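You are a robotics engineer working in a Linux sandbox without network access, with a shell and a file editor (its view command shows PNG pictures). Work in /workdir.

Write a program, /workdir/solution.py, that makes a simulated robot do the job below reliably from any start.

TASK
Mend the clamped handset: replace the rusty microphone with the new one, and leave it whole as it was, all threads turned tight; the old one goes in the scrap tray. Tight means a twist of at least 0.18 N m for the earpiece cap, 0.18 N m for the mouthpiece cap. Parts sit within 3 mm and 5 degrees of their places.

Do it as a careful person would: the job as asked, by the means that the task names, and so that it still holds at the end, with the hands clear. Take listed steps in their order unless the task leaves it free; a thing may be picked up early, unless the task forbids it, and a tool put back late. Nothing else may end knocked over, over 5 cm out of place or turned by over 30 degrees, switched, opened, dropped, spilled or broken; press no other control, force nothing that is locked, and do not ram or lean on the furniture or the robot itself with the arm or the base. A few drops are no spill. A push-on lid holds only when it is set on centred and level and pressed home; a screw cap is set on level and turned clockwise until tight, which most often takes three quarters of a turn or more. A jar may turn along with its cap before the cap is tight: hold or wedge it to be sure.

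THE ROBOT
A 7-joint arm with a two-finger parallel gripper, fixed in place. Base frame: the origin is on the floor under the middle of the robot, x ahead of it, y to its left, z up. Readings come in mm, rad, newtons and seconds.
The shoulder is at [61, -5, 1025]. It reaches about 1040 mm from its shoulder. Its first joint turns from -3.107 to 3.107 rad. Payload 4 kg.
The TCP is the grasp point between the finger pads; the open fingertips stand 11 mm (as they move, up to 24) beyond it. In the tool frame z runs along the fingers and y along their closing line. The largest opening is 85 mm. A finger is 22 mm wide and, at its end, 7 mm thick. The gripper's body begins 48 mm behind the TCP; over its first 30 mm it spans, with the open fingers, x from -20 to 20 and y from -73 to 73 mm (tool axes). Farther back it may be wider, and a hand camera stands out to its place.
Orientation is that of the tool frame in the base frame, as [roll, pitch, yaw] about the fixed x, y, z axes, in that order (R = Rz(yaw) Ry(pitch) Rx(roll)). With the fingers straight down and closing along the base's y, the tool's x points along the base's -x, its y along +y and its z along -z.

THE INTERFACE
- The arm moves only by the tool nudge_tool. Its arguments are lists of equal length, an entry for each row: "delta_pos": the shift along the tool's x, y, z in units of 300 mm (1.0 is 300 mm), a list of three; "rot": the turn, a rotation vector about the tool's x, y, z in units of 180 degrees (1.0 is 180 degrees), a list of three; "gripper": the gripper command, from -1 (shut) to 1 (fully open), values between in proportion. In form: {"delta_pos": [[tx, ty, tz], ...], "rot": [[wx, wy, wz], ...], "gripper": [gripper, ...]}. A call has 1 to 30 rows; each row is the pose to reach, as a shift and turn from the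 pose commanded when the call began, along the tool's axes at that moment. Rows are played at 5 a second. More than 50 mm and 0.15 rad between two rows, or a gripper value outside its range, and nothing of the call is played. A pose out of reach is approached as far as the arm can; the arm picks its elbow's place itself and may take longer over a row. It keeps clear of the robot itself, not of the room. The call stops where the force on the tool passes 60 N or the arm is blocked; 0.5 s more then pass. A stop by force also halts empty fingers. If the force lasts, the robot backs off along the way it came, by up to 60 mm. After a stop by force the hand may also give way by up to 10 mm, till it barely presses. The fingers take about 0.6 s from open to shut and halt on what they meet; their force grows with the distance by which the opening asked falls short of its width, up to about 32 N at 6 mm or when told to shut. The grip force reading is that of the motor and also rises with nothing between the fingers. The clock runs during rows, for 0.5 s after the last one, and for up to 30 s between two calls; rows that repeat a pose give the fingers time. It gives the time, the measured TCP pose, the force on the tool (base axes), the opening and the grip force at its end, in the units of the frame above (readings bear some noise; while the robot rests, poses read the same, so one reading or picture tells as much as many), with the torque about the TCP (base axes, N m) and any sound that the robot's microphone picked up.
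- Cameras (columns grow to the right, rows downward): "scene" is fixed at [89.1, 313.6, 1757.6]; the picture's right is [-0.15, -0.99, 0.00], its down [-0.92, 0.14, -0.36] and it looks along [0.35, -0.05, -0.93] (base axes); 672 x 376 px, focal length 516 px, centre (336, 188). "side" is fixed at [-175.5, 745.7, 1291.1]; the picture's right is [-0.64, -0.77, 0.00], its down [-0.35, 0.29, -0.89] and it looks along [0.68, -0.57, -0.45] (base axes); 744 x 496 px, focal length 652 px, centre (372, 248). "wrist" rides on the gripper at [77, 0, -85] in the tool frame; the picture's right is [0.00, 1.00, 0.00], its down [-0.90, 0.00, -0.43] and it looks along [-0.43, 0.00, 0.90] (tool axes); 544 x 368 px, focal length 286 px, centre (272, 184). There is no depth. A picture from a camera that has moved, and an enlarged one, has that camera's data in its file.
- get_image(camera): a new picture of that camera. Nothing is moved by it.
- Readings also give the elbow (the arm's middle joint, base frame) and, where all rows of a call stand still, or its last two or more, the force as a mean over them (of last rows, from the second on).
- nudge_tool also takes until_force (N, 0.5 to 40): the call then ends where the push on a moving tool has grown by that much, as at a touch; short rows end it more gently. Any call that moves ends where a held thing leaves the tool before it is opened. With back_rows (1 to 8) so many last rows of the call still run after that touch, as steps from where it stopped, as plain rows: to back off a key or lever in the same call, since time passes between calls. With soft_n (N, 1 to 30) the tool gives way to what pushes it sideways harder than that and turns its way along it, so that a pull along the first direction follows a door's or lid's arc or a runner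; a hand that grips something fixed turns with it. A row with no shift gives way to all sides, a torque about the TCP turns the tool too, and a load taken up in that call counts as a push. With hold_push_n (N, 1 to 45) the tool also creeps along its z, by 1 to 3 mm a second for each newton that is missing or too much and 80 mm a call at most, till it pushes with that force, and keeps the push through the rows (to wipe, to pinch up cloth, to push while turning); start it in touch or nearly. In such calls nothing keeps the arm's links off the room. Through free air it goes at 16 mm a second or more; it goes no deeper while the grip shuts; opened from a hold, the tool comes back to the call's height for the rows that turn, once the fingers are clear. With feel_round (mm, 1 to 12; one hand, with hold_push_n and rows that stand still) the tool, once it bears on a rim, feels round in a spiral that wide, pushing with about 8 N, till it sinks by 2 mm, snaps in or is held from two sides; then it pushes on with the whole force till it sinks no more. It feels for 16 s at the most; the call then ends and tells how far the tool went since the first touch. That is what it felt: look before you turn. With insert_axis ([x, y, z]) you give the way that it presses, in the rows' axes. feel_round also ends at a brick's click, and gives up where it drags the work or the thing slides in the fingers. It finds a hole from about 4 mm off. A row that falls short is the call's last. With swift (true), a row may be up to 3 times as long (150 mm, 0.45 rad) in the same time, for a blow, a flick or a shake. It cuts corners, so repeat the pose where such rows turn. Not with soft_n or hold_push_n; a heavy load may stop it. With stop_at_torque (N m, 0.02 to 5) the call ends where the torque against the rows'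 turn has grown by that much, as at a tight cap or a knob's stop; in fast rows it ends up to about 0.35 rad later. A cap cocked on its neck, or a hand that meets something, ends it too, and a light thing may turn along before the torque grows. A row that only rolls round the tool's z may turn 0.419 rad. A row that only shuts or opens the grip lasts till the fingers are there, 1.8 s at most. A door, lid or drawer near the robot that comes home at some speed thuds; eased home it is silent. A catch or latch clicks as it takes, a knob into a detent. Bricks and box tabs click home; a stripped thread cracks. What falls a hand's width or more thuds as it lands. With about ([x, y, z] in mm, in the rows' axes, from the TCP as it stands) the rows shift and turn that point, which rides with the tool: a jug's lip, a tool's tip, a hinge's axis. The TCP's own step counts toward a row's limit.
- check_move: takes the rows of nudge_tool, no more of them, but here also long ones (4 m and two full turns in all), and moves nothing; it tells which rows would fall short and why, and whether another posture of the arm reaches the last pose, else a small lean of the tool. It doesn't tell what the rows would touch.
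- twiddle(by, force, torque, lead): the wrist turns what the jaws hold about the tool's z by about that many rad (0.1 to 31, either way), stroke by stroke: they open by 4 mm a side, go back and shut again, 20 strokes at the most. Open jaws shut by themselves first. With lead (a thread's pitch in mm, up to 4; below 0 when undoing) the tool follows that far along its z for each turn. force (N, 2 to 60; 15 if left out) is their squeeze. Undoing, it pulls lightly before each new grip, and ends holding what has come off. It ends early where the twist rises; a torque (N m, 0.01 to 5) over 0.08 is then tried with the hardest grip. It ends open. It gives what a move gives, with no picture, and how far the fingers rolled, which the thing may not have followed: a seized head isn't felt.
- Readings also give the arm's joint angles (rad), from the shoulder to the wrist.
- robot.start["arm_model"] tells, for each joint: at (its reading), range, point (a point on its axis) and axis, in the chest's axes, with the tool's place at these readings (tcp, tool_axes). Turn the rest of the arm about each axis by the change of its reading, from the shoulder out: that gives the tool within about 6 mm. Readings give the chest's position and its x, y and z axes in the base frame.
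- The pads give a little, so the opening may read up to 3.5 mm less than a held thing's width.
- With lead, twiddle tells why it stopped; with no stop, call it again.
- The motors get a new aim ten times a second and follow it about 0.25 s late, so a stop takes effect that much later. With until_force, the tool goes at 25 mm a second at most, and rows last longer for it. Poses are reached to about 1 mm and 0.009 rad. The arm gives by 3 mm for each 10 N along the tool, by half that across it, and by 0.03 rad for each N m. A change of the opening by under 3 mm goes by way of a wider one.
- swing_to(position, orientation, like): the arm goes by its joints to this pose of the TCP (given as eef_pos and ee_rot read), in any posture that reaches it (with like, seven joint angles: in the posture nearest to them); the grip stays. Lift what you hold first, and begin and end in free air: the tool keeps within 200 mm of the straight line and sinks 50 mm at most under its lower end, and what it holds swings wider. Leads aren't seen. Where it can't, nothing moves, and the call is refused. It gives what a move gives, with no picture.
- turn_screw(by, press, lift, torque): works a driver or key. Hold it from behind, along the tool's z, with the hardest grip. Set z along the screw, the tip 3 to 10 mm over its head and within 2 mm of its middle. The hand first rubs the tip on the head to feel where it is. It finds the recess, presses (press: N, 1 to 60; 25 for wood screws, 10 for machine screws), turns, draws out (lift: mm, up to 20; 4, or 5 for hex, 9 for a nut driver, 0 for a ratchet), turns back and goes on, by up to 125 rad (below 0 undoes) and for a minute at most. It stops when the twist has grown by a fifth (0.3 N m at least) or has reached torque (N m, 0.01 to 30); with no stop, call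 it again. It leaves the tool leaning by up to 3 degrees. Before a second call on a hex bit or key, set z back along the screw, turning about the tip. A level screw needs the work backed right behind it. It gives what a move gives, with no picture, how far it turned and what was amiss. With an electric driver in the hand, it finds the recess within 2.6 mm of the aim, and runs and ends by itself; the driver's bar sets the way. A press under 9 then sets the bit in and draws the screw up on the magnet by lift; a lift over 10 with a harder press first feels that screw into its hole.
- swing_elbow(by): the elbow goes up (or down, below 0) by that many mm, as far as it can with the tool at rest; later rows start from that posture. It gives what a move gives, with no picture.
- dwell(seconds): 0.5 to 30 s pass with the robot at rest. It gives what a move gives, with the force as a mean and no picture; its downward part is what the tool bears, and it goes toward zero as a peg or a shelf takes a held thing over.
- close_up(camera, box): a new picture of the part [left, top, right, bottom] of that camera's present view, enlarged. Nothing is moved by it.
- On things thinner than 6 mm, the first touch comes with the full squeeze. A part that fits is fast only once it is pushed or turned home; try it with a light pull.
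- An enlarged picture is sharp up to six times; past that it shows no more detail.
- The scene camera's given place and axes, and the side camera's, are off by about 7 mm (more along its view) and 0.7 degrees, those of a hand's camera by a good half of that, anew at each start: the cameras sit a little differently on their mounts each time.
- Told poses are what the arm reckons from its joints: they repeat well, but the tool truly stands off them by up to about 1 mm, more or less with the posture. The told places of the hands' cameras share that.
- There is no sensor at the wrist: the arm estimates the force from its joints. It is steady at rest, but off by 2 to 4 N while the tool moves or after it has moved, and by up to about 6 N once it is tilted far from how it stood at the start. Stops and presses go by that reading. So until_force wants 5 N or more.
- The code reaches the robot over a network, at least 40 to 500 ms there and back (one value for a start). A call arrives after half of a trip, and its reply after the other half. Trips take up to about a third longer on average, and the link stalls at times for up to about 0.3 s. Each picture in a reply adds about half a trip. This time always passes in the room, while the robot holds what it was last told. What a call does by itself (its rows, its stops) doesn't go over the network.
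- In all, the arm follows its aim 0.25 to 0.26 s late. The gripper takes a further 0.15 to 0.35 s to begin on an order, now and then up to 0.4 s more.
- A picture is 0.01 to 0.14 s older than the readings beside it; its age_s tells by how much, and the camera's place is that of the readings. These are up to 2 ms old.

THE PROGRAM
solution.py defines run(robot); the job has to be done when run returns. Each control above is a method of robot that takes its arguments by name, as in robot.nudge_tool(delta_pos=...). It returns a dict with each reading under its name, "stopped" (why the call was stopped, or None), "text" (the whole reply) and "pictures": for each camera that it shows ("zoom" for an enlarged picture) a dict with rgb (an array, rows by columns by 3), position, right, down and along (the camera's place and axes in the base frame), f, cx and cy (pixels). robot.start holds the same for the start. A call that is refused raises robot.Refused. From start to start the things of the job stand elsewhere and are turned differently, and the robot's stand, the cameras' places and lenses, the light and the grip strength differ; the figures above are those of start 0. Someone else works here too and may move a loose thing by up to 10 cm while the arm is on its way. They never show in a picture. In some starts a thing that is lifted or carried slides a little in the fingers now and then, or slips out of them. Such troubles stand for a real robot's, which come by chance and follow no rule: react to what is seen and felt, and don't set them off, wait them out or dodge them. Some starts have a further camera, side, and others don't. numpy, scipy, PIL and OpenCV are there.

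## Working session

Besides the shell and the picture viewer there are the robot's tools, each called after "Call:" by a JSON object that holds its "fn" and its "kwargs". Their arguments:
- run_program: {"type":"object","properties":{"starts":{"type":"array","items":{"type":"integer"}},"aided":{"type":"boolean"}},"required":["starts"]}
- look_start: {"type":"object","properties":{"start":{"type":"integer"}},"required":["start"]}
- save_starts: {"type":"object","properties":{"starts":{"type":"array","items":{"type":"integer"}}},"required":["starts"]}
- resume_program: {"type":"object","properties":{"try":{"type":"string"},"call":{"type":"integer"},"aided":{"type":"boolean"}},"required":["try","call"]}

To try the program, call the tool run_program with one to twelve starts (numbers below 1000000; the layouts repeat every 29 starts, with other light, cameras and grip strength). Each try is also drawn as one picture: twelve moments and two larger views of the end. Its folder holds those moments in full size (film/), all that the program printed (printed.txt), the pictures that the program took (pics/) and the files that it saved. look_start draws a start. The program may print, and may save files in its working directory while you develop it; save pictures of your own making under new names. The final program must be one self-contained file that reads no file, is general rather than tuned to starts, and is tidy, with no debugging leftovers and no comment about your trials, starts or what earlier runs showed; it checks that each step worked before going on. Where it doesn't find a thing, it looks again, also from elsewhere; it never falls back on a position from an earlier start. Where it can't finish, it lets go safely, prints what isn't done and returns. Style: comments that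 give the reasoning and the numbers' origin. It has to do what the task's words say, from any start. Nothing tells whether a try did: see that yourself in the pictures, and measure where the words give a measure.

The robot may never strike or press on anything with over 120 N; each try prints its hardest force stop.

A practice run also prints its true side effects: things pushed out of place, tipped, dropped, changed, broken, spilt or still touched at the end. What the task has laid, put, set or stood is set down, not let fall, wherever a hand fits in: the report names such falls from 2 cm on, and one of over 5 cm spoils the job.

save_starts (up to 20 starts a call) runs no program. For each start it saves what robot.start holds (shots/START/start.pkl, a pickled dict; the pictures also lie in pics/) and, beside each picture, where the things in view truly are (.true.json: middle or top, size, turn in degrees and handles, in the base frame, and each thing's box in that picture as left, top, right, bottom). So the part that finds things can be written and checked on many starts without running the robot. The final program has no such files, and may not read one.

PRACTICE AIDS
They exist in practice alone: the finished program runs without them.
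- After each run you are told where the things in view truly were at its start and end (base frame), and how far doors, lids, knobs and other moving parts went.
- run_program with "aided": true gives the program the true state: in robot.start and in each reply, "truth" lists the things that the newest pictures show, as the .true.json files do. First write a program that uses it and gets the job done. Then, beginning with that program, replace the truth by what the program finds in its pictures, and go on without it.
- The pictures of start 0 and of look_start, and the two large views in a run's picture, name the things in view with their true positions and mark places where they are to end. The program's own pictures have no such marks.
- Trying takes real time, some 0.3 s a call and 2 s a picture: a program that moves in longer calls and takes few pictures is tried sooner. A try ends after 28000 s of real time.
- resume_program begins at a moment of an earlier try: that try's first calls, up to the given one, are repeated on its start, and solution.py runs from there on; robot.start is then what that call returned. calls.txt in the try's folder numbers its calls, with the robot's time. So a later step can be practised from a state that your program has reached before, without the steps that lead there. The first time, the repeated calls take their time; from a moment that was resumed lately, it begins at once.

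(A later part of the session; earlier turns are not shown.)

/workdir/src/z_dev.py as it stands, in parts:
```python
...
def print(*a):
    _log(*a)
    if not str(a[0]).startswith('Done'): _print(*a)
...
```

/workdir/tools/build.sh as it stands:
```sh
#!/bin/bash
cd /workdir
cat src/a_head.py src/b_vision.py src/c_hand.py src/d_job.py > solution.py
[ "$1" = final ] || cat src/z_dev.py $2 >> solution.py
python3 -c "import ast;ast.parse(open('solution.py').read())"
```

```bash
cd /workdir && sed -n 341,700p src/d_job.py
```

```text
# ---------------------------------------------------------------------------- the job

class Job:
    TIGHT = 0.35  # N m: about twice the 0.18 asked, and half of what the fingers can apply

    def __init__(self, robot):
        self.hand = Hand(robot)
        self.eyes = Eyes(robot, self.hand)
        self.bench = Bench(self.hand, self.eyes)
        self.hold = None  # the held part's top and normal, in the tool's axes

    # ---- picking up and setting down

    def over_neck(self, top):
        """Whether a part's top is on the mouthpiece's axis, to twice the 3 mm that are allowed."""
        return np.linalg.norm((top - self.bench.mouth)[:2]) < 6

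    def grip(self, part, seen, yaw):
        """Lower the open fingers round a part and shut them; True if they hold it."""
        hand = self.hand
        reach = fingertip_reach(part.diameter)
        hand.opening = part.diameter + TAKING_GAP
        # From here the fingertips are 10 mm over the part, and all of it is in view.
        self.bench.go(seen.top, yaw,
                      seen.top[2] + seen.on_side * (part.diameter - part.height) + reach + 10)
        if len(seen.holes):
            again = self.bench.measure(part, seen.top)
            if not again or np.linalg.norm(again.top - seen.top) > 6:
                return False  # it has been moved meanwhile
            seen = again
        point = seen.top - part.grip * UP - hand.aim_turn.apply([0.0, 0.0, reach])
        if not hand.guarded(point + 2 * UP, step=4.0):
            hand.settle(point)
        elif hand.tcp[2] - fingertip_reach(hand.width) < seen.top[2] - 4:
            hand.move(hand.aim + 2 * UP)  # a finger is on something, but deep enough to hold
        else:
            return False
        back = hand.turn.inv()
        self.hold = (back.apply(seen.top - hand.tcp) * (1, 0, 1),
                     back.apply(UP if seen.fallen else seen.normal))
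        # Off the neck, the rusty microphone may be on its side unnoticed.
        return hand.grasp(part, seen.fallen or (part is OLD_MIC and not self.over_neck(seen.top)))

    def pick_up(self, part, seen, yaw):
        """Grip a part and lift it, unscrewing it if it is the cap on its neck; True if held."""
        hand = self.hand
        if not self.grip(part, seen, yaw):
            return False
        if self.over_neck(seen.top):
            if part is MOUTH_CAP:
                # Two turns and some to spare; it ends by itself once the cap is off.
                hand.twiddle(by=-20.0, lead=-THREAD_PITCH, force=20.0)
                if not hand.grasp(part):
                    return False
            # Ease it out of the neck, or off the microphone; if it catches, leave it as it was.
            start = hand.aim
            if hand.guarded(start + 16 * UP, step=4.0):
                hand.guarded(start)
                self.let_go()
                return False
        return True

    def held_top(self):
        """Look where the held part is, as it may have slid; its top in the base frame."""
        hand = self.hand
        top = hand.tcp + hand.turn.apply(self.hold[0])
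        seen = hand.load is not OLD_MIC and self.eyes.read(hand.load, top)
        if not seen:
            return top
        self.hold = hand.turn.inv().apply(seen.top - hand.tcp), hand.turn.inv().apply(seen.normal)
        return seen.top

    def lower(self, top, start):
        """Level the held part `start` mm above the place for its top, then lower it to a touch.

        Returns how much higher than that place it has stopped.
        """
        hand, miss = self.hand, np.zeros(3)
        self.held_top()
        for _ in range(4):
            levelling = Rotation.align_vectors([UP], [hand.aim_turn.apply(self.hold[1])])[0]
            turn = levelling * hand.aim_turn
            goal = top + start * UP - turn.apply(self.hold[0])
            hand.move(goal + miss, turn, step=25.0)
            error = top + start * UP - self.held_top()
            miss += 0.7 * (goal - hand.tcp)
            # The seat leaves 1.5 mm of play; elsewhere a few millimetres do not matter.
            if (np.linalg.norm(error[:2]) < (0.6 if self.over_neck(top) else 3.0)
                    and lean(hand.turn.apply(self.hold[1])) < 0.02):
                break
        hand.guarded(hand.aim - (start + 7) * UP)  # aim past the place, so as to get the touch
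        return (self.held_top() - top)[2]

    def let_go(self):
        """Open a little and rise till the fingertips are 12 mm over the part."""
        hand, part = self.hand, self.hand.load
        self.bench.places[part.name] = hand.tcp + hand.turn.apply(self.hold[0])
        hand.open(part.diameter + LEAVING_GAP)
        hand.move(hand.aim + (part.grip + 12) * UP, step=15.0)

    def quarter_turn(self, part, spot, height, yaw):
        """Turn a part's top away from the camera: take it leaning one way, put it down leaning
        the other. It is on its side or flat by turns; False if the fingers did not get it.
        """
        hand = self.hand
        taking, putting = (tilted(yaw, tilt) for tilt in TURNING_TILTS)
        # The fingertips go as far past its middle as lets their corners clear the table.
        ahead = [0.0, 0.0, fingertip_reach(part.diameter) - (part.height / 2 - 6)]
        aloft = spot + (part.diameter + 20) * UP
        hand.opening = part.diameter + TAKING_GAP
        self.bench.go(spot, yaw)
        hand.move(aloft - taking.apply(ahead), taking)
        hand.guarded(spot + height * UP - taking.apply(ahead), step=4.0)
        if not hand.grasp(part):
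            return False
        hand.move(aloft - taking.apply(ahead), step=20.0)
        hand.move(aloft - putting.apply(ahead), putting)
        hand.guarded(spot - putting.apply(ahead))
        hand.open(part.diameter + LEAVING_GAP)
        hand.move(aloft - putting.apply(ahead), step=15.0)
        return True

    def turn_upright(self, on_side):
        """Put the held, fallen part down where there is room, and turn it till its holes are up."""
        hand, bench, part = self.hand, self.bench, self.hand.load
        spot, yaw = bench.turning_spot(part)
        top = spot + part.height * UP
        by_faces = hand.spans(part.height)
        on_side = on_side or by_faces
        # Its axis must come to lie along the lane.
        bench.go(spot, hand.nearer_yaw(spot, yaw + by_faces * np.pi / 2))
        self.lower(top, TRAY_RIM + 3)
        self.let_go()
        for _ in range(3):
            height = (part.diameter if on_side else part.height) / 2
            if not self.quarter_turn(part, spot, height, yaw):
                return
            on_side = not on_side
            bench.go(spot, yaw)
            if bench.measure(part, top):
                return

    def bring(self, part, is_there, put_there, yaw_on_neck=None):
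        """Look at a part, carry it to its place and look again, until it is seen to be there."""
        hand, bench, failed = self.hand, self.bench, []
        for _ in range(3 * TRIES):
            try:
                if hand.load:
                    put_there()
                    continue
                seen = bench.locate(part)
                if not seen.fallen and is_there(seen):
                    return
                if self.over_neck(seen.top):
                    yaw = bench.side_yaw(seen.top) if yaw_on_neck is None else yaw_on_neck
                else:
                    bench.survey()
                    yaw = bench.roomy_yaw(part, seen, failed)
                if not self.pick_up(part, seen, yaw):
                    failed.append(yaw)
                elif seen.fallen:
                    self.turn_upright(seen.on_side)
            except Slipped:
                print(f"The {part.name} slipped out of the fingers; looking for it")
                bench.places[part.name] = bench.on_table(hand.tcp, part.height)
                hand.opening = part.diameter + LEAVING_GAP
        raise Trouble(f"the {part.name} could not be brought to its place")

    def put_on_table(self):
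        """Set the held part down on a bare spot, if that is still bare on arrival."""
        bench, part = self.bench, self.hand.load
        spot = bench.parking_spot()
        bench.go(spot, bench.roomy_yaw(part, Sighting(spot)))
        bench.survey()
        if bench.plan.at(bench.plan.room(bench.free), spot) > part.diameter / 2 + 10:
            if self.lower(spot + part.height * UP, TRAY_RIM + 3) < 6:
                self.let_go()
            else:  # it has met something that the map does not show
                bench.free &= bench.plan.distance_to(spot) > part.diameter / 2

    def put_in_tray(self):
        """Set the held part down in the tray, once that is seen where it was expected."""
        hand, bench = self.hand, self.bench
        expected = bench.tray
        # The camera, not the hand, goes over the tray; the fingers open along its long side.
        yaw = hand.nearer_yaw(expected, bench.tray_yaw + np.pi / 2)
        bench.go(expected - 40 * heading(yaw), yaw)
        share = bench.see_tray(self.eyes.look("wrist"), expected, 220)
        if share < 0.2:
            bench.find_tray()
        elif share > 0.5 and np.linalg.norm(bench.tray - expected) < 20:
            bench.go(bench.tray, yaw)
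            # The rim is 26 mm over the floor; a slide in the fingers explains up to 10 mm.
            if self.lower(bench.tray + OLD_MIC.height * UP, TRAY_RIM) < 15:
                self.let_go()

    def put_on_neck(self, top, start):
        """Lower the held part onto the handset; let go if it comes within 3 mm of its height."""
        self.bench.go(top)
        if self.lower(top, start) < 3:
            self.let_go()

    def tighten(self, cap):
        """Turn a cap until a fresh grip meets the full twist at once; its pose afterwards."""
        hand, bench = self.hand, self.bench
        for _ in range(TRIES):
            seen = bench.locate(cap)
            if cap is MOUTH_CAP and not self.over_neck(seen.top):
                return seen  # it has been taken off again
            if not self.grip(cap, seen, bench.side_yaw(seen.top)):
                continue
            # A little over the thread's two turns; a cap that is tight gives by under 0.3 rad.
            why = hand.twiddle(by=16.0, lead=THREAD_PITCH, force=15.0, torque=self.TIGHT)
            firm = "torque asked for" in why and hand.reply["fingers rolled"] < 0.5
            hand.open(cap.diameter + LEAVING_GAP)
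            if firm:
                return bench.locate(cap)
        raise Trouble(f"the {cap.name} does not get tight")

    # ---- the steps

    def look_round(self):
        hand, bench = self.hand, self.bench
        hand.opening = Hand.WIDEST
        bench.measure_mouthpiece(bench.find_mouthpiece())
        bench.overlook(bench.mouth)
        bench.survey()
        bench.find_earpiece()
        # Nearer to the robot, to see the table's front as well.
        bench.overlook((bench.mouth + bench.ear) / 2 - 90 * heading(bearing(bench.mouth)))
        bench.survey()
        bench.find_tray()
        bench.places[NEW_MIC.name] = bench.search(NEW_MIC).top

    def remove_cap(self):
        bench = self.bench

        def parked(seen):
            """Flat on the table, and not so near the new microphone as to hinder the fingers."""
            return (abs(seen.top[2] - bench.table - MOUTH_CAP.height) < 2.5
                    and np.linalg.norm(seen.top - bench.places[NEW_MIC.name]) > 65)

        bench.parking_spot()  # there must be room before the cap comes off
        self.bring(MOUTH_CAP, parked, self.put_on_table)

    def scrap_old_mic(self):
        bench = self.bench

        def in_tray(seen):
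            bench.see_tray(self.eyes.look("wrist"), bench.tray, 220)
            return bench.beyond_tray(seen.top) < -OLD_MIC.diameter / 4

        # Take it at the yaw that suits the tray, which spares a turn with it in the fingers.
        outward = bearing(bench.tray)
        yaw = outward + wrap(bench.tray_yaw + np.pi / 2 - outward, np.pi)
        self.bring(OLD_MIC, in_tray, self.put_in_tray, yaw)

    def seat_new_mic(self):
        seat = self.bench.seat
        # It is lined up 4 mm over the neck's rim.
        self.bring(NEW_MIC, lambda seen: sits_at(seen, seat, 2.2, 1.5),
                   lambda: self.put_on_neck(seat, SEAT_DEPTH + 4.0))

    def replace_cap(self):
        bench = self.bench
        rest = bench.mouth + THREAD_LENGTH * UP
        for _ in range(3):
            # Its rim must pass the microphone's top, 15 mm above where the rim comes to rest.
            self.bring(MOUTH_CAP, lambda seen: sits_at(seen, rest, 2.2, 1.2),
                       lambda: self.put_on_neck(rest, 20.0))
            if sits_at(self.tighten(MOUTH_CAP), bench.mouth, 2.0, 1.0):
                return
            self.remove_cap()  # if tight but not down, it has caught askew: set it on afresh
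        raise Trouble("the mouthpiece cap does not go down on its thread")

    def check_earpiece(self):
        self.tighten(EAR_CAP)

    def withdraw(self):
        """Set whatever is still held back down where it was taken, and take the hand clear."""
        hand, bench = self.hand, self.bench
        if hand.load:
            place = bench.places[hand.load.name]
            bench.go(place)
            self.lower(place, 25.0)
            self.let_go()
        bench.go(hand.tcp, height=bench.table + 230.0)


def sits_at(seen, top, sideways, upward):
    """Whether a part is level with its top within these distances of a place.

    They and the 2 degrees are the 3 mm and 5 degrees asked, less a margin for the measurement.
    """
    error = seen.top - top
    return (np.linalg.norm(error[:2]) < sideways and abs(error[2]) < upward
            and lean(seen.normal) < 0.035)


def run(robot):
    job = Job(robot)
    steps = [("find the parts", job.look_round),
             ("take off the mouthpiece cap", job.remove_cap),
             ("put the rusty microphone in the scrap tray", job.scrap_old_mic),
             ("seat the new microphone", job.seat_new_mic),
             ("screw the mouthpiece cap on tight", job.replace_cap),
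             ("make sure that the earpiece cap is tight", job.check_earpiece)]
    try:
        while steps:
            steps[0][1]()
            print("Done:", steps.pop(0)[0])
    except (Trouble, robot.Refused) as trouble:
        print(f"Stopped: {trouble}. Not done:", "; ".join(name for name, _ in steps))
    try:
        job.withdraw()
    except (Trouble, robot.Refused) as trouble:
        print(f"The hand could not withdraw: {trouble}")
```

```bash
cd /workdir && tools/build.sh final && awk 'length>100' solution.py; wc -l solution.py; grep -n -i -E "truth|debug|log\(|open\(\"|harness|pickle|start [0-9]" solution.py; python3 -m pyflakes solution.py 2>&1 | head; cp solution.py /tmp/final_v1.py
```

```text
1365 solution.py
141:        logs = np.log(cv2.GaussianBlur(view.rgb.astype(np.float32), (0, 0), 0.8) + 4.0)
379:    rows, columns = np.gradient(np.log(soft), mm_per_pixel, axis=(0, 1))
python3.13: No module named pyflakes
```

Call:
{"fn": "run_program", "kwargs": {"starts": [101,102,103,104,105,106,107,108,109,110]}}

```text
start 101: the program ran to its end; ended at 360 s after 149 calls; force stops 0; side effects: none; picture: runs/026_start101/film.png
truly, at the start (base frame, mm): new microphone middle [627.0, 334.0, 749.0], turned 3.0 degrees; earpiece cap middle [442.0, 520.0, 802.0], turned -45.0 degrees; mouthpiece cap middle [548.0, 414.0, 803.0], turned -45.0 degrees; scrap tray top [363.0, 401.0, 744.0], turned -17.0 degrees; scrap tray middle [363.0, 401.0, 755.0], turned 163.0 degrees
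truly, at the end (base frame, mm): new microphone middle [548.0, 414.0, 802.0], turned 12.0 degrees; earpiece cap middle [442.0, 520.0, 802.0], turned -53.0 degrees; mouthpiece cap middle [548.0, 414.0, 803.0], turned 19.0 degrees; rusty microphone middle [364.0, 401.0, 753.0], turned -45.0 degrees; scrap tray top [363.0, 401.0, 744.0], turned -17.0 degrees; scrap tray middle [363.0, 401.0, 755.0], turned 163.0 degrees; handset leaflet middle [674.0, 637.0, 873.0], turned -35.0 degrees; pocket router middle [307.0, 809.0, 768.0], turned -45.0 degrees; blue plug middle [225.0, 737.0, 744.0], turned -45.0 degrees; television power button middle [690.0, 831.0, 1060.0], slid to -0.0 (shut 0.0, open 2.0); blue lead middle [122.0, 674.0, 742.0]; blue plug middle [185.0, 776.0, 744.0], turned -45.0 degrees
truly, parts that move: television power button slides from 0 (shut) to 2 (open) mm: -0 at the start, -0 to -0 on the way, -0 at the end
Done: find the parts
Done: take off the mouthpiece cap
Done: put the rusty microphone in the scrap tray
Done: seat the new microphone
Done: screw the mouthpiece cap on tight
Done: make sure that the earpiece cap is tight

start 102: the program ran to its end; ended at 401 s after 169 calls; force stops 0; side effects: none; picture: runs/026_start102/film.png
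truly, at the start (base frame, mm): new microphone middle [396.0, 539.0, 749.0], turned -19.0 degrees; earpiece cap middle [477.0, 484.0, 802.0], turned -45.0 degrees; mouthpiece cap middle [583.0, 378.0, 803.0], turned -45.0 degrees; scrap tray top [325.0, 448.0, 744.0], turned 142.0 degrees
truly, at the end (base frame, mm): new microphone middle [583.0, 379.0, 802.0], turned -40.0 degrees; earpiece cap middle [477.0, 484.0, 802.0], turned -46.0 degrees; mouthpiece cap middle [583.0, 378.0, 803.0], turned 15.0 degrees; rusty microphone middle [339.0, 469.0, 762.0], turned 99.0 degrees; scrap tray top [325.0, 448.0, 744.0], turned 142.0 degrees; scrap tray middle [325.0, 448.0, 755.0], turned -38.0 degrees; handset leaflet middle [677.0, 630.0, 873.0], turned -50.0 degrees; pocket router middle [342.0, 774.0, 768.0], turned -45.0 degrees; blue plug middle [260.0, 701.0, 744.0], turned -45.0 degrees; blue lead middle [158.0, 639.0, 742.0]; blue plug middle [220.0, 741.0, 744.0], turned -45.0 degrees
Done: find the parts
Done: take off the mouthpiece cap
The rusty microphone slipped out of the fingers; looking for it
The rusty microphone slipped out of the fingers; looking for it
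Done: put the rusty microphone in the scrap tray
Done: seat the new microphone
Done: screw the mouthpiece cap on tight
Done: make sure that the earpiece cap is tight

start 103: the program ran to its end; ended at 360 s after 151 calls; force stops 0; side effects: none; picture: runs/026_start103/film.png
truly, at the start (base frame, mm): new microphone middle [345.0, 282.0, 749.0], turned 148.0 degrees; earpiece cap middle [407.0, 484.0, 802.0], turned -45.0 degrees; mouthpiece cap middle [513.0, 378.0, 803.0], turned -45.0 degrees; scrap tray top [273.0, 443.0, 744.0], turned 109.0 degrees; scrap tray middle [273.0, 443.0, 755.0], turned -71.0 degrees; blue lead middle [87.0, 639.0, 742.0]
truly, at the end (base frame, mm): new microphone middle [513.0, 378.0, 802.0], turned 145.0 degrees; earpiece cap middle [407.0, 484.0, 802.0], turned -56.0 degrees; mouthpiece cap middle [513.0, 378.0, 803.0], turned 17.0 degrees; rusty microphone middle [272.0, 444.0, 753.0], turned -45.0 degrees; scrap tray top [273.0, 443.0, 744.0], turned 109.0 degrees; scrap tray middle [273.0, 443.0, 755.0], turned -71.0 degrees; handset leaflet middle [675.0, 608.0, 873.0], turned -41.0 degrees; pocket router middle [272.0, 774.0, 768.0], turned -45.0 degrees; blue plug middle [189.0, 701.0, 744.0], turned -45.0 degrees; television power button middle [655.0, 796.0, 1060.0], slid to -0.0 (shut 0.0, open 2.0); blue lead middle [87.0, 639.0, 742.0]; blue plug middle [150.0, 741.0, 744.0], turned -45.0 degrees
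truly, parts that move: television power button slides from 0 (shut) to 2 (open) mm: -0 at the start, -0 to -0 on the way, -0 at the end
Done: find the parts
Done: take off the mouthpiece cap
Done: put the rusty microphone in the scrap tray
Done: seat the new microphone
Done: screw the mouthpiece cap on tight
Done: make sure that the earpiece cap is tight

start 104: the program ran to its end; ended at 402 s after 197 calls; force stops 0; side effects: none; picture: runs/026_start104/film.png
truly, at the start (base frame, mm): new microphone middle [708.0, 309.0, 749.0], turned 108.0 degrees; earpiece cap middle [513.0, 449.0, 802.0], turned -45.0 degrees; mouthpiece cap middle [619.0, 343.0, 803.0], turned -45.0 degrees; scrap tray top [439.0, 342.0, 744.0], turned -37.0 degrees; blue lead middle [193.0, 603.0, 742.0]; green lead middle [105.0, 692.0, 742.0]; blue plug middle [295.0, 666.0, 744.0], turned -45.0 degrees; scrap tray middle [439.0, 342.0, 755.0], turned 143.0 degrees; blue plug middle [256.0, 706.0, 744.0], turned -45.0 degrees
truly, at the end (base frame, mm): new microphone middle [619.0, 343.0, 802.0], turned 106.0 degrees; earpiece cap middle [513.0, 449.0, 802.0], turned -47.0 degrees; mouthpiece cap middle [619.0, 343.0, 803.0], turned 9.0 degrees; rusty microphone middle [438.0, 340.0, 753.0], turned -45.0 degrees; scrap tray top [439.0, 343.0, 744.0], turned -37.0 degrees; scrap tray middle [439.0, 343.0, 755.0], turned 143.0 degrees; handset leaflet middle [737.0, 583.0, 873.0], turned -37.0 degrees; pocket router middle [378.0, 738.0, 768.0], turned -45.0 degrees; blue plug middle [295.0, 666.0, 744.0], turned -45.0 degrees; television power button middle [761.0, 761.0, 1060.0], slid to -0.0 (shut 0.0, open 2.0); blue lead middle [193.0,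 603.0, 742.0]; blue plug middle [256.0, 706.0, 744.0], turned -45.0 degrees
truly, parts that move: television power button slides from 0 (shut) to 2 (open) mm: -0 at the start, -0 to -0 on the way, -0 at the end
Done: find the parts
Done: take off the mouthpiece cap
Done: put the rusty microphone in the scrap tray
Done: seat the new microphone
Done: screw the mouthpiece cap on tight
Done: make sure that the earpiece cap is tight

start 105: the program ran to its end; ended at 357 s after 159 calls; force stops 0; side effects: none; picture: runs/026_start105/film.png
truly, at the start (base frame, mm): new microphone middle [568.0, 290.0, 749.0], turned -169.0 degrees; earpiece cap middle [407.0, 484.0, 802.0], turned -45.0 degrees; mouthpiece cap middle [513.0, 378.0, 803.0], turned -45.0 degrees; scrap tray top [348.0, 351.0, 744.0], turned -80.0 degrees; scrap tray middle [348.0, 351.0, 755.0], turned 100.0 degrees; handset leaflet middle [609.0, 560.0, 873.0], turned -62.0 degrees
truly, at the end (base frame, mm): new microphone middle [513.0, 379.0, 802.0], turned -147.0 degrees; earpiece cap middle [407.0, 484.0, 802.0], turned -51.0 degrees; mouthpiece cap middle [513.0, 378.0, 803.0], turned 16.0 degrees; rusty microphone middle [350.0, 350.0, 753.0], turned -45.0 degrees; scrap tray top [348.0, 351.0, 744.0], turned -80.0 degrees; handset leaflet middle [609.0, 560.0, 873.0], turned -62.0 degrees; scrap tray middle [348.0, 351.0, 755.0], turned 100.0 degrees; pocket router middle [272.0, 774.0, 768.0], turned -45.0 degrees; blue plug middle [189.0, 701.0, 744.0], turned -45.0 degrees; television power button middle [655.0, 796.0, 1060.0], slid to -0.0 (shut 0.0, open 2.0); blue lead middle [87.0, 639.0, 742.0]; blue plug middle [150.0, 741.0, 744.0], turned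 -45.0 degrees
truly, parts that move: television power button slides from 0 (shut) to 2 (open) mm: -0 at the start, -0 to -0 on the way, -0 at the end
Done: find the parts
Done: take off the mouthpiece cap
Done: put the rusty microphone in the scrap tray
Done: seat the new microphone
Done: screw the mouthpiece cap on tight
Done: make sure that the earpiece cap is tight

start 106: the program ran to its end; ended at 346 s after 165 calls; force stops 0; side effects: none; picture: runs/026_start106/film.png
truly, at the start (base frame, mm): new microphone middle [494.0, 170.0, 749.0], turned 21.0 degrees; earpiece cap middle [442.0, 378.0, 802.0], turned -45.0 degrees; mouthpiece cap middle [548.0, 272.0, 803.0], turned -45.0 degrees; scrap tray top [355.0, 256.0, 744.0], turned 21.0 degrees; scrap tray middle [355.0, 256.0, 755.0], turned -159.0 degrees
truly, at the end (base frame, mm): new microphone middle [548.0, 273.0, 802.0], turned 29.0 degrees; earpiece cap middle [442.0, 378.0, 802.0], turned -45.0 degrees; mouthpiece cap middle [548.0, 272.0, 803.0], turned -10.0 degrees; rusty microphone middle [354.0, 257.0, 753.0], turned -45.0 degrees; scrap tray top [355.0, 256.0, 744.0], turned 21.0 degrees; scrap tray middle [355.0, 256.0, 755.0], turned -159.0 degrees; handset leaflet middle [649.0, 607.0, 873.0], turned -48.0 degrees; pocket router middle [307.0, 668.0, 768.0], turned -45.0 degrees; blue plug middle [225.0, 595.0, 744.0], turned -45.0 degrees; television power button middle [690.0, 690.0, 1060.0], slid to -0.0 (shut 0.0, open 2.0); blue lead middle [122.0, 533.0, 742.0]; blue plug middle [185.0, 635.0, 744.0], turned -45.0 degrees
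truly, parts that move: television power button slides from 0 (shut) to 2 (open) mm: -0 at the start, -0 to -0 on the way, -0 at the end
Done: find the parts
Done: take off the mouthpiece cap
Done: put the rusty microphone in the scrap tray
Done: seat the new microphone
Done: screw the mouthpiece cap on tight
Done: make sure that the earpiece cap is tight

start 107: the program ran to its end; ended at 327 s after 147 calls; force stops 0; side effects: none; picture: runs/026_start107/film.png
truly, at the start (base frame, mm): new microphone middle [656.0, 268.0, 749.0], turned -104.0 degrees; earpiece cap middle [477.0, 484.0, 802.0], turned -45.0 degrees; mouthpiece cap middle [583.0, 378.0, 803.0], turned -45.0 degrees; scrap tray top [419.0, 311.0, 744.0], turned 129.0 degrees; scrap tray middle [419.0, 311.0, 755.0], turned -51.0 degrees; blue lead middle [158.0, 639.0, 742.0]; blue plug middle [260.0, 701.0, 744.0], turned -45.0 degrees; blue plug middle [220.0, 741.0, 744.0], turned -45.0 degrees
truly, at the end (base frame, mm): new microphone middle [584.0, 378.0, 802.0], turned -93.0 degrees; earpiece cap middle [477.0, 484.0, 802.0], turned -46.0 degrees; mouthpiece cap middle [583.0, 378.0, 803.0], turned 14.0 degrees; rusty microphone middle [420.0, 310.0, 753.0], turned -45.0 degrees; scrap tray top [419.0, 311.0, 744.0], turned 129.0 degrees; scrap tray middle [419.0, 311.0, 755.0], turned -51.0 degrees; handset leaflet middle [729.0, 649.0, 873.0], turned -41.0 degrees; pocket router middle [342.0, 774.0, 768.0], turned -45.0 degrees; blue plug middle [260.0, 701.0, 744.0], turned -45.0 degrees; television power button middle [725.0, 796.0, 1060.0], slid to -0.0 (shut 0.0, open 2.0); blue lead middle [158.0, 639.0, 742.0]; blue plug middle [220.0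, 741.0, 744.0], turned -45.0 degrees
truly, parts that move: television power button slides from 0 (shut) to 2 (open) mm: -0 at the start, -0 to -0 on the way, -0 at the end
Done: find the parts
Done: take off the mouthpiece cap
Done: put the rusty microphone in the scrap tray
Done: seat the new microphone
Done: screw the mouthpiece cap on tight
Done: make sure that the earpiece cap is tight

start 108: the program ran to its end; ended at 324 s after 148 calls; force stops 0; side effects: none; picture: runs/026_start108/film.png
truly, at the start (base frame, mm): new microphone middle [438.0, 125.0, 749.0], turned -159.0 degrees; earpiece cap middle [371.0, 378.0, 802.0], turned -45.0 degrees; mouthpiece cap middle [477.0, 272.0, 803.0], turned -45.0 degrees; scrap tray top [322.0, 247.0, 744.0], turned 134.0 degrees; scrap tray middle [322.0, 247.0, 755.0], turned -46.0 degrees; handset leaflet middle [576.0, 584.0, 873.0], turned -47.0 degrees
truly, at the end (base frame, mm): new microphone middle [477.0, 272.0, 802.0], turned -146.0 degrees; earpiece cap middle [371.0, 378.0, 802.0], turned -48.0 degrees; mouthpiece cap middle [477.0, 272.0, 803.0], turned -23.0 degrees; rusty microphone middle [322.0, 248.0, 753.0], turned 45.0 degrees; scrap tray top [322.0, 248.0, 744.0], turned 134.0 degrees; scrap tray middle [322.0, 248.0, 755.0], turned -46.0 degrees; handset leaflet middle [576.0, 584.0, 873.0], turned -47.0 degrees; pocket router middle [236.0, 668.0, 768.0], turned -45.0 degrees; blue plug middle [154.0, 595.0, 744.0], turned -45.0 degrees; television power button middle [619.0, 690.0, 1060.0], slid to -0.0 (shut 0.0, open 2.0); blue lead middle [52.0, 533.0, 742.0]; blue plug middle [114.0, 635.0, 744.0], turned -45.0 degrees
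truly, parts that move: television power button slides from 0 (shut) to 2 (open) mm: -0 at the start, -0 to -0 on the way, -0 at the end
Done: find the parts
Done: take off the mouthpiece cap
Done: put the rusty microphone in the scrap tray
Done: seat the new microphone
Done: screw the mouthpiece cap on tight
Done: make sure that the earpiece cap is tight

start 109: the program ran to its end; ended at 346 s after 168 calls; force stops 0; side effects: none; picture: runs/026_start109/film.png
truly, at the start (base frame, mm): new microphone middle [492.0, 377.0, 749.0], turned 25.0 degrees; earpiece cap middle [407.0, 343.0, 802.0], turned -45.0 degrees; mouthpiece cap middle [513.0, 237.0, 803.0], turned -45.0 degrees; scrap tray top [317.0, 195.0, 744.0], turned 130.0 degrees; scrap tray middle [317.0, 195.0, 755.0], turned -50.0 degrees; handset leaflet middle [634.0, 492.0, 873.0], turned -35.0 degrees
truly, at the end (base frame, mm): new microphone middle [513.0, 237.0, 802.0], turned 12.0 degrees; earpiece cap middle [407.0, 343.0, 802.0], turned -49.0 degrees; mouthpiece cap middle [513.0, 237.0, 803.0], turned 9.0 degrees; rusty microphone middle [318.0, 195.0, 753.0], turned -45.0 degrees; scrap tray top [317.0, 195.0, 744.0], turned 130.0 degrees; scrap tray middle [317.0, 195.0, 755.0], turned -50.0 degrees; handset leaflet middle [634.0, 492.0, 873.0], turned -35.0 degrees; pocket router middle [272.0, 632.0, 768.0], turned -45.0 degrees; blue plug middle [189.0, 560.0, 744.0], turned -45.0 degrees; television power button middle [655.0, 654.0, 1060.0], slid to -0.0 (shut 0.0, open 2.0); blue lead middle [87.0, 497.0, 742.0]; blue plug middle [150.0, 599.0, 744.0], turned -45.0 degrees
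truly, parts that move: television power button slides from 0 (shut) to 2 (open) mm: -0 at the start, -0 to -0 on the way, -0 at the end
Done: find the parts
Done: take off the mouthpiece cap
Done: put the rusty microphone in the scrap tray
Done: seat the new microphone
Done: screw the mouthpiece cap on tight
Done: make sure that the earpiece cap is tight

start 110: the program ran to its end; ended at 322 s after 266 calls; force stops 0; side effects: hs mic on the floor; picture: runs/026_start110/film.png
truly, at the start (base frame, mm): new microphone middle [341.0, 449.0, 749.0], turned 115.0 degrees; earpiece cap middle [477.0, 414.0, 802.0], turned -45.0 degrees; mouthpiece cap middle [583.0, 308.0, 803.0], turned -45.0 degrees; scrap tray top [521.0, 167.0, 744.0], turned -59.0 degrees; scrap tray middle [521.0, 167.0, 755.0], turned 121.0 degrees
truly, at the end (base frame, mm): earpiece cap middle [477.0, 414.0, 802.0], turned -45.0 degrees; mouthpiece cap middle [433.0, 277.0, 754.0], turned 10.0 degrees; rusty microphone middle [522.0, 166.0, 753.0], turned -44.0 degrees; scrap tray top [522.0, 163.0, 744.0], turned -57.0 degrees; scrap tray middle [522.0, 163.0, 755.0], turned 123.0 degrees
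truly, parts that move: television power button slides from 0 (shut) to 2 (open) mm: -0 at the start, -0 to -0 on the way, -0 at the end
Done: find the parts
Done: take off the mouthpiece cap
Done: put the rusty microphone in the scrap tray
The new microphone slipped out of the fingers; looking for it
Stopped: the new microphone was not found. Not done: seat the new microphone; screw the mouthpiece cap on tight; make sure that the earpiece cap is tight
```

View /workdir/runs/026_start110/film.png

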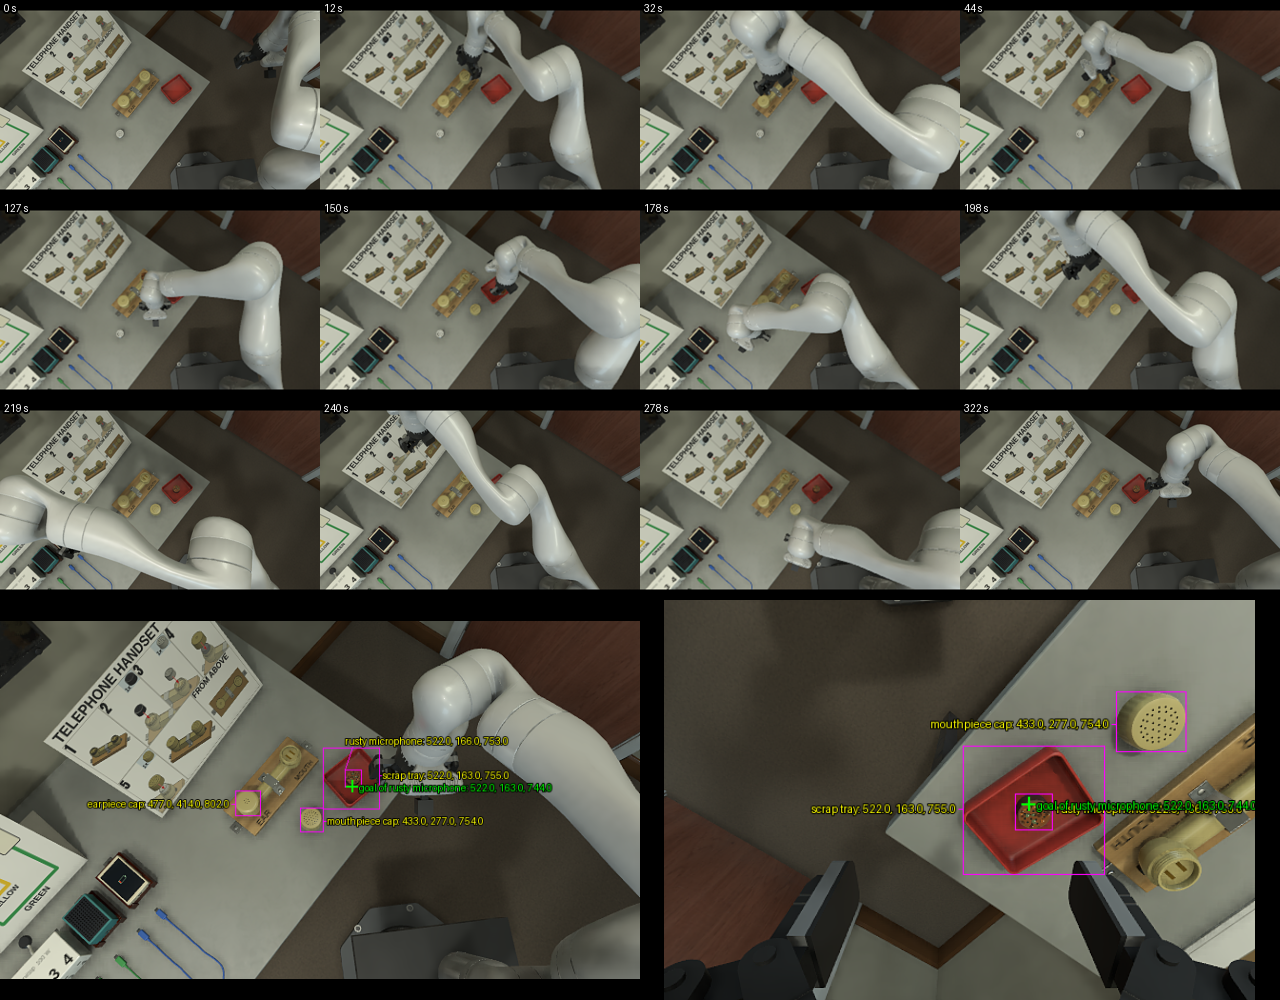

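```bash
cd /workdir; ls runs/026_start110; sed -n 85,135p runs/026_start110/calls.txt | cut -c1-260
```

```text
calls.txt
film
film.png
pics
printed.txt
solution.py
85 185.5 s close_up
86 186.0 s close_up
87 186.4 s close_up
88 186.7 s close_up
89 187.1 s close_up
90 187.5 s close_up
91 187.8 s close_up
92 188.2 s get_image
93 188.7 s close_up
94 189.1 s close_up
95 189.4 s close_up
96 189.8 s close_up
97 190.2 s close_up
98 190.6 s close_up
99 190.9 s close_up
100 191.3 s close_up
101 191.7 s get_image
102 192.1 s close_up
103 192.5 s close_up
104 192.9 s close_up
105 193.3 s close_up
106 193.6 s close_up
107 194.0 s close_up
108 194.5 s close_up
109 194.9 s close_up
110 198.2 s nudge_tool
111 198.4 s get_image
112 198.9 s close_up
113 199.2 s close_up
114 199.6 s close_up
115 199.9 s close_up
116 200.3 s close_up
117 200.7 s close_up
118 201.1 s close_up
119 201.4 s close_up
120 201.8 s get_image
121 202.3 s close_up
122 202.7 s close_up
123 203.1 s close_up
124 203.4 s close_up
125 203.8 s close_up
126 204.2 s close_up
127 204.6 s close_up
128 204.9 s close_up
129 207.0 s nudge_tool
130 207.2 s get_image
131 207.7 s close_up
132 208.1 s close_up
133 208.5 s close_up
134 208.8 s close_up
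135 209.2 s close_up
```

```bash
cd /workdir && sed -n 60,86p runs/026_start110/calls.txt | cut -c1-260; ls runs/026_start110/pics | grep png | sed -n 25,50p; ls runs/026_start110/film
```

```text
60 149.9 s get_image
61 151.6 s nudge_tool
62 153.2 s nudge_tool
63 156.4 s nudge_tool
64 157.8 s nudge_tool
65 159.5 s nudge_tool
66 160.8 s nudge_tool
67 164.7 s nudge_tool
68 165.0 s get_image
69 165.4 s get_image
70 168.7 s nudge_tool
71 168.9 s close_up
72 169.2 s get_image
73 171.5 s nudge_tool
74 171.8 s close_up
75 173.8 s nudge_tool
76 174.9 s nudge_tool
77 176.0 s nudge_tool
78 177.9 s nudge_tool
79 180.5 s nudge_tool
80 182.4 s nudge_tool
81 182.6 s close_up
82 184.5 s nudge_tool
83 184.7 s close_up
84 185.0 s get_image
85 185.5 s close_up
86 186.0 s close_up
051_zoom.png
055_zoom.png
059_zoom.png
062_wrist.png
063_wrist.png
073_wrist.png
082_wrist.png
083_wrist.png
086_zoom.png
087_wrist.png
089_zoom.png
097_zoom.png
099_zoom.png
100_wrist.png
101_zoom.png
102_zoom.png
103_zoom.png
104_zoom.png
105_zoom.png
106_zoom.png
108_zoom.png
109_scene.png
110_zoom.png
111_zoom.png
112_zoom.png
113_zoom.png
00_0s.png
01_12s.png
02_32s.png
03_44s.png
04_127s.png
05_150s.png
06_178s.png
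07_198s.png
08_219s.png
09_240s.png
10_278s.png
11_322s.png
```

```bash
cd /workdir && cat src/z_dev.py; cat src/z_drop.py; cat tools/mont.py
```

```text
# ---- development logging only
np.set_printoptions(precision=2, suppress=True, linewidth=200)
_run = run
_print = print
_file = open('log.txt', 'w')
def _log(*a):
    _print(*a, file=_file); _file.flush()
def print(*a):
    _log(*a)
    if not str(a[0]).startswith('Done'): _print(*a)
class _Log:
    def __init__(s, robot):
        s.r = robot; s.start = robot.start; s.Refused = robot.Refused; s.n = 0; s.last = {}; s.t = 0; s.w = 85
    def __getattr__(s, name):
        def call(**kw):
            r = getattr(s.r, name)(**kw); s.n += 1
            if 'eef_pos' in r:
                s.t = r['time']
                extra = {k: v for k, v in r.items() if k in ('fingers rolled', 'strokes') or 'sound' in k or 'reach' in k or 'heard' in k}
                opt = {k: v for k, v in kw.items() if k not in ('delta_pos', 'rot', 'gripper')}
                _log(f"   #{s.n} {name[:5]} t{r['time']} p{r['eef_pos']} y{r['ee_rot'][2]} w{r['gripper_width']} g{r['grasp_force']} Fz{r['force'][2]} Tz{r['torque'][2]} j7 {r['joint angles'][6]}", opt or '', (r['stopped'] or '')[:90], extra or '')
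                known = ('time','eef_pos','ee_rot','force','mean force','torque','gripper_width','grasp_force','joint','elbow','chest','stopped','fingers','strokes')
                for l in r['text'].splitlines():
                    if not l.startswith(known): _log('      TEXT', l[:200])
            else:
                _log(f"   #{s.n} {name} {kw}")
            for t in r.get('truth') or []:
                if 'centre' in t and ('micro' in t['name'] or 'piece' in t['name'] or 'tray' in t['name']):
                    v = (t['centre'], t.get('yaw'), t.get('tilt'))
                    if s.last.get(t['name']) != v:
                        s.last[t['name']] = v; _log('      TRUE', t['name'], *v)
            return r
        return call
_read = Eyes.read
def _logged_read(self, part, guess, *a, **k):
    s = _read(self, part, guess, *a, **k)
    _log('      read', part.name, guess, '->', s and (s.top, np.degrees(s.normal[:2]), round(float(np.degrees(wrap(s.spin, np.pi/3))), 1), len(s.holes)))
    return s
Eyes.read = _logged_read
_count = {}
_unravel = cv2.blur
def _blur(a, k):
    r = _unravel(a, k); _log('      outline flat %.2f side %.2f' % (r[..., 0].max(), r[..., 1:].max())); return r
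cv2.blur = _blur
def _trace(cls, name):
    f = getattr(cls, name)
    def g(self, *a, **k):
        key = name + ''.join(':' + x.name.split()[0] for x in a if isinstance(x, Part))
        _count[key] = _count.get(key, 0) + 1
        _log('  >', key)
        r = f(self, *a, **k)
        _log('  <', key, (r.top, r.normal) if isinstance(r, Sighting) else r)
        return r
    setattr(cls, name, g)
for _n in ('search', 'locate', 'find_rust', 'find_tray', 'parking_spot', 'overlook', 'turning_spot', 'examine'): _trace(Bench, _n)
for _n in ('pick_up', 'lower', 'tighten', 'quarter_turn'): _trace(Job, _n)
def run(robot):
    import traceback
    log = _Log(robot)
    try:
        _run(log)
    except Exception:
        print('CRASH', traceback.format_exc()[-900:])
        log.dwell(seconds=2); log.get_image(camera='wrist'); log.get_image(camera='scene')
    print(f't={log.t} calls={log.n}', ' '.join(f'{k}={v}' for k, v in _count.items()))

# ---- development: let go of each part once in mid-carry, to exercise the recovery
_travel = Hand.travel
_drops = {MOUTH_CAP.name: [1, 0, 1], OLD_MIC.name: [1], NEW_MIC.name: [1]}
_rng = None
def _dropping_travel(self, position, yaw, clear):
    global _rng
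    _rng = _rng or np.random.default_rng(int(abs(self.robot.start['eef_pos'][1]) * 10) + SEED)
    part = self.load
    if part and np.linalg.norm((position - self.aim)[:2]) > 50 and _drops[part.name] and _drops[part.name].pop(0):
        share = _rng.uniform(0.0, 1.0)
        self.move(flat(self.aim) + clear * UP)
        rows = self.line(self.aim + flat(position - self.aim) * share)
        back = self.aim_turn.inv()
        n = len(rows)
        rows += rows[-1:] * 3
        grips = [-1.0] * max(0, n - 2) + [(part.diameter + 12) / 42.5 - 1] * (len(rows) - max(0, n - 2))
        self.reply = self.robot.nudge_tool(delta_pos=[(back.apply(p - self.aim) / 300.0).tolist() for p, _ in rows], rot=[[0, 0, 0]] * len(rows), gripper=grips)
        self.aim = rows[-1][0]
        print('DROP', part.name, round(share, 2), self.tcp)
        self.follow([(self.aim, self.aim_turn)] * 3)
    return _travel(self, position, yaw, clear)
Hand.travel = _dropping_travel
SEED = 3
import sys, numpy as np
from PIL import Image, ImageDraw
out=sys.argv[1]; cols=int(sys.argv[2]); fs=sys.argv[3:]
ims=[Image.open(f).convert('RGB') for f in fs]
w=max(i.width for i in ims); h=max(i.height for i in ims)
rows=(len(ims)+cols-1)//cols
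M=Image.new('RGB',(w*cols,h*rows))
for k,i in enumerate(ims):
    M.paste(i,(k%cols*w,k//cols*h)); ImageDraw.Draw(M).text((k%cols*w+3,k//cols*h+3),fs[k].split('/')[-1],fill=(255,255,0))
M.save(out)
```

```bash
cd /workdir && P=runs/026_start110/pics; python3 tools/mont.py m.png 3 $P/087_wrist.png $P/089_zoom.png $P/097_zoom.png $P/099_zoom.png $P/100_wrist.png $P/109_scene.png; tools/build.sh dev
```

```text
(no output)
```

View /workdir/m.png

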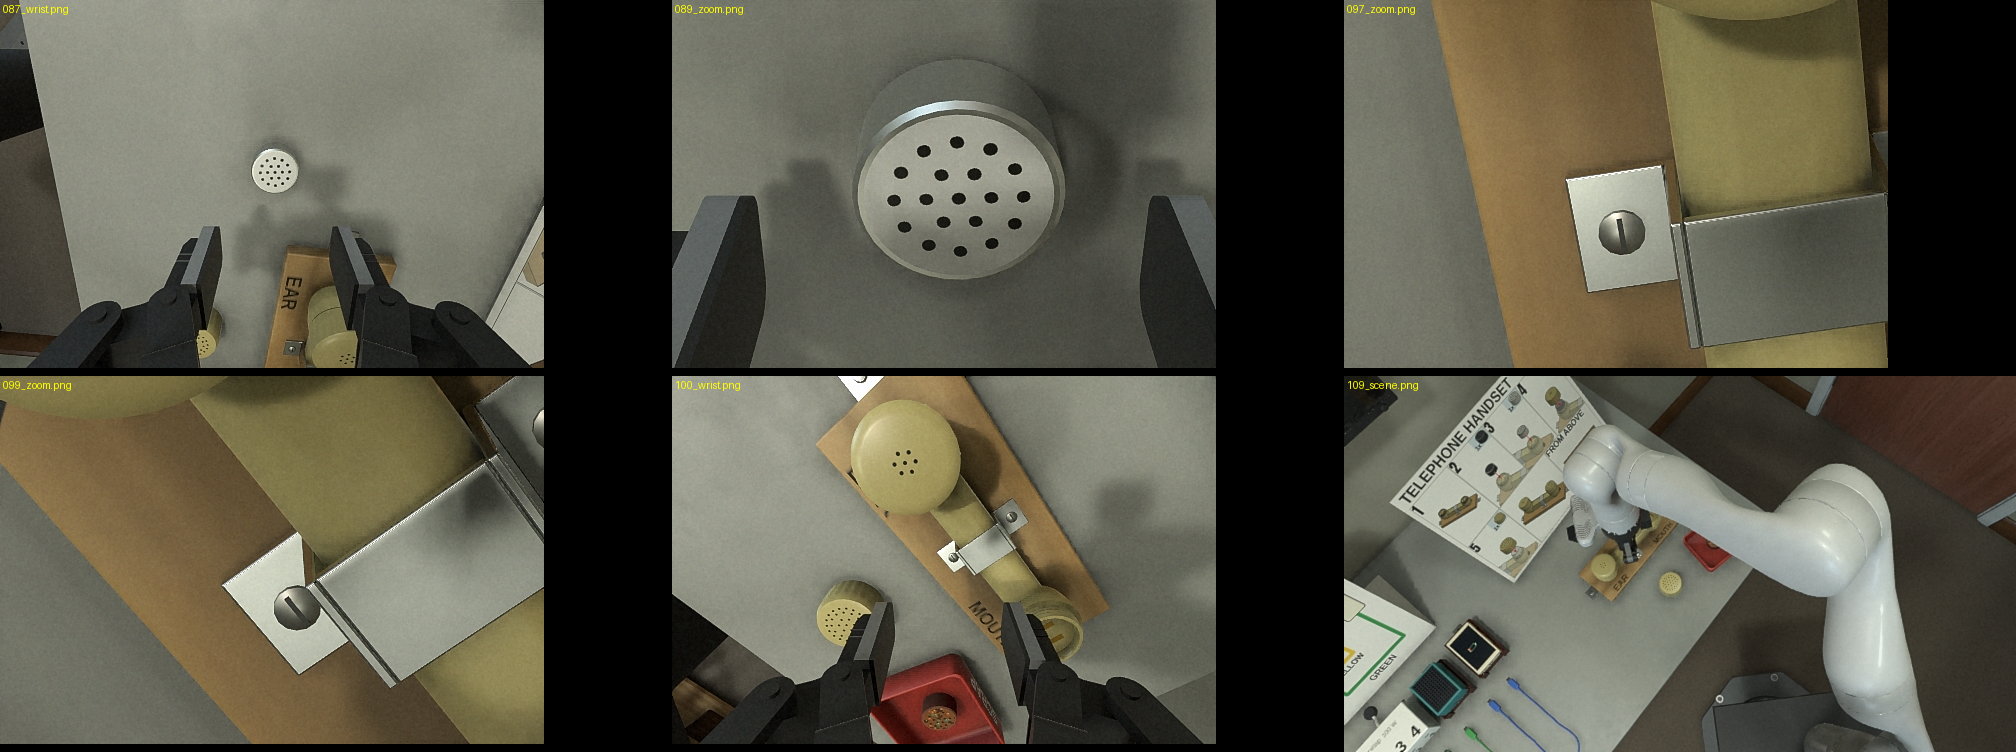

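Call:
{"fn": "run_program", "kwargs": {"starts": [110,102], "aided": true}}

```text
start 110: the program ran to its end; ended at 355 s after 159 calls; force stops 0; side effects: none; picture: runs/027_start110/film.png
truly, at the start (base frame, mm): new microphone middle [341.0, 449.0, 749.0], turned 115.0 degrees; earpiece cap middle [477.0, 414.0, 802.0], turned -45.0 degrees; mouthpiece cap middle [583.0, 308.0, 803.0], turned -45.0 degrees; scrap tray top [521.0, 167.0, 744.0], turned -59.0 degrees; scrap tray middle [521.0, 167.0, 755.0], turned 121.0 degrees
truly, at the end (base frame, mm): new microphone middle [583.0, 308.0, 802.0], turned 90.0 degrees; earpiece cap middle [477.0, 414.0, 802.0], turned -49.0 degrees; mouthpiece cap middle [583.0, 308.0, 803.0], turned -9.0 degrees; rusty microphone middle [522.0, 168.0, 753.0], turned -47.0 degrees; scrap tray top [521.0, 167.0, 744.0], turned -59.0 degrees; handset leaflet middle [704.0, 568.0, 873.0], turned -39.0 degrees; scrap tray middle [521.0, 167.0, 755.0], turned 121.0 degrees; pocket router middle [342.0, 703.0, 768.0], turned -45.0 degrees; blue plug middle [260.0, 631.0, 744.0], turned -45.0 degrees; television power button middle [725.0, 725.0, 1060.0], slid to -0.0 (shut 0.0, open 2.0); blue lead middle [158.0, 568.0, 742.0]; blue plug middle [220.0, 670.0, 744.0], turned -45.0 degrees
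truly, parts that move: television power button slides from 0 (shut) to 2 (open) mm: -0 at the start, -0 to -0 on the way, -0 at the end
t=355.0 calls=159 overlook=2 find_tray=1 search:new=1 parking_spot=2 locate:mouthpiece=7 pick_up:mouthpiece=2 lower=4 locate:rusty=2 find_rust=2 pick_up:rusty=1 locate:new=2 pick_up:new=1 tighten:mouthpiece=1 tighten:earpiece=1 locate:earpiece=2

start 102: the program ran to its end; ended at 363 s after 152 calls; force stops 0; side effects: none; picture: runs/027_start102/film.png
truly, at the start (base frame, mm): new microphone middle [396.0, 539.0, 749.0], turned -19.0 degrees; earpiece cap middle [477.0, 484.0, 802.0], turned -45.0 degrees; mouthpiece cap middle [583.0, 378.0, 803.0], turned -45.0 degrees; scrap tray top [325.0, 448.0, 744.0], turned 142.0 degrees
truly, at the end (base frame, mm): new microphone middle [583.0, 379.0, 802.0], turned -43.0 degrees; earpiece cap middle [477.0, 484.0, 802.0], turned -49.0 degrees; mouthpiece cap middle [583.0, 378.0, 803.0], turned 18.0 degrees; rusty microphone middle [325.0, 448.0, 753.0], turned -45.0 degrees; scrap tray top [325.0, 448.0, 744.0], turned 142.0 degrees; scrap tray middle [325.0, 448.0, 755.0], turned -38.0 degrees; handset leaflet middle [677.0, 630.0, 873.0], turned -50.0 degrees; pocket router middle [342.0, 774.0, 768.0], turned -45.0 degrees; blue plug middle [260.0, 701.0, 744.0], turned -45.0 degrees; blue lead middle [158.0, 639.0, 742.0]; blue plug middle [220.0, 741.0, 744.0], turned -45.0 degrees
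t=362.5 calls=152 overlook=2 find_tray=1 search:new=1 parking_spot=2 locate:mouthpiece=7 pick_up:mouthpiece=2 lower=4 locate:rusty=2 find_rust=2 pick_up:rusty=1 locate:new=2 pick_up:new=1 tighten:mouthpiece=1 tighten:earpiece=1 locate:earpiece=2
```

```bash
cd /workdir && cat > solution.py <<'EOF'
def run(robot):
    print(robot.start["text"][:900])
    for k in range(2):
        r = robot.get_image(camera="scene")
        print([(t['name'], t.get('centre'), t.get('tilt')) for t in r.get('truth') or [] if 'micro' in t['name'] or 'tray' in t['name']])
        r = robot.get_image(camera="wrist")
        print([(t['name'], t.get('centre'), t.get('tilt')) for t in r.get('truth') or [] if 'micro' in t['name'] or 'tray' in t['name']])
EOF
```

```text
(no output)
```

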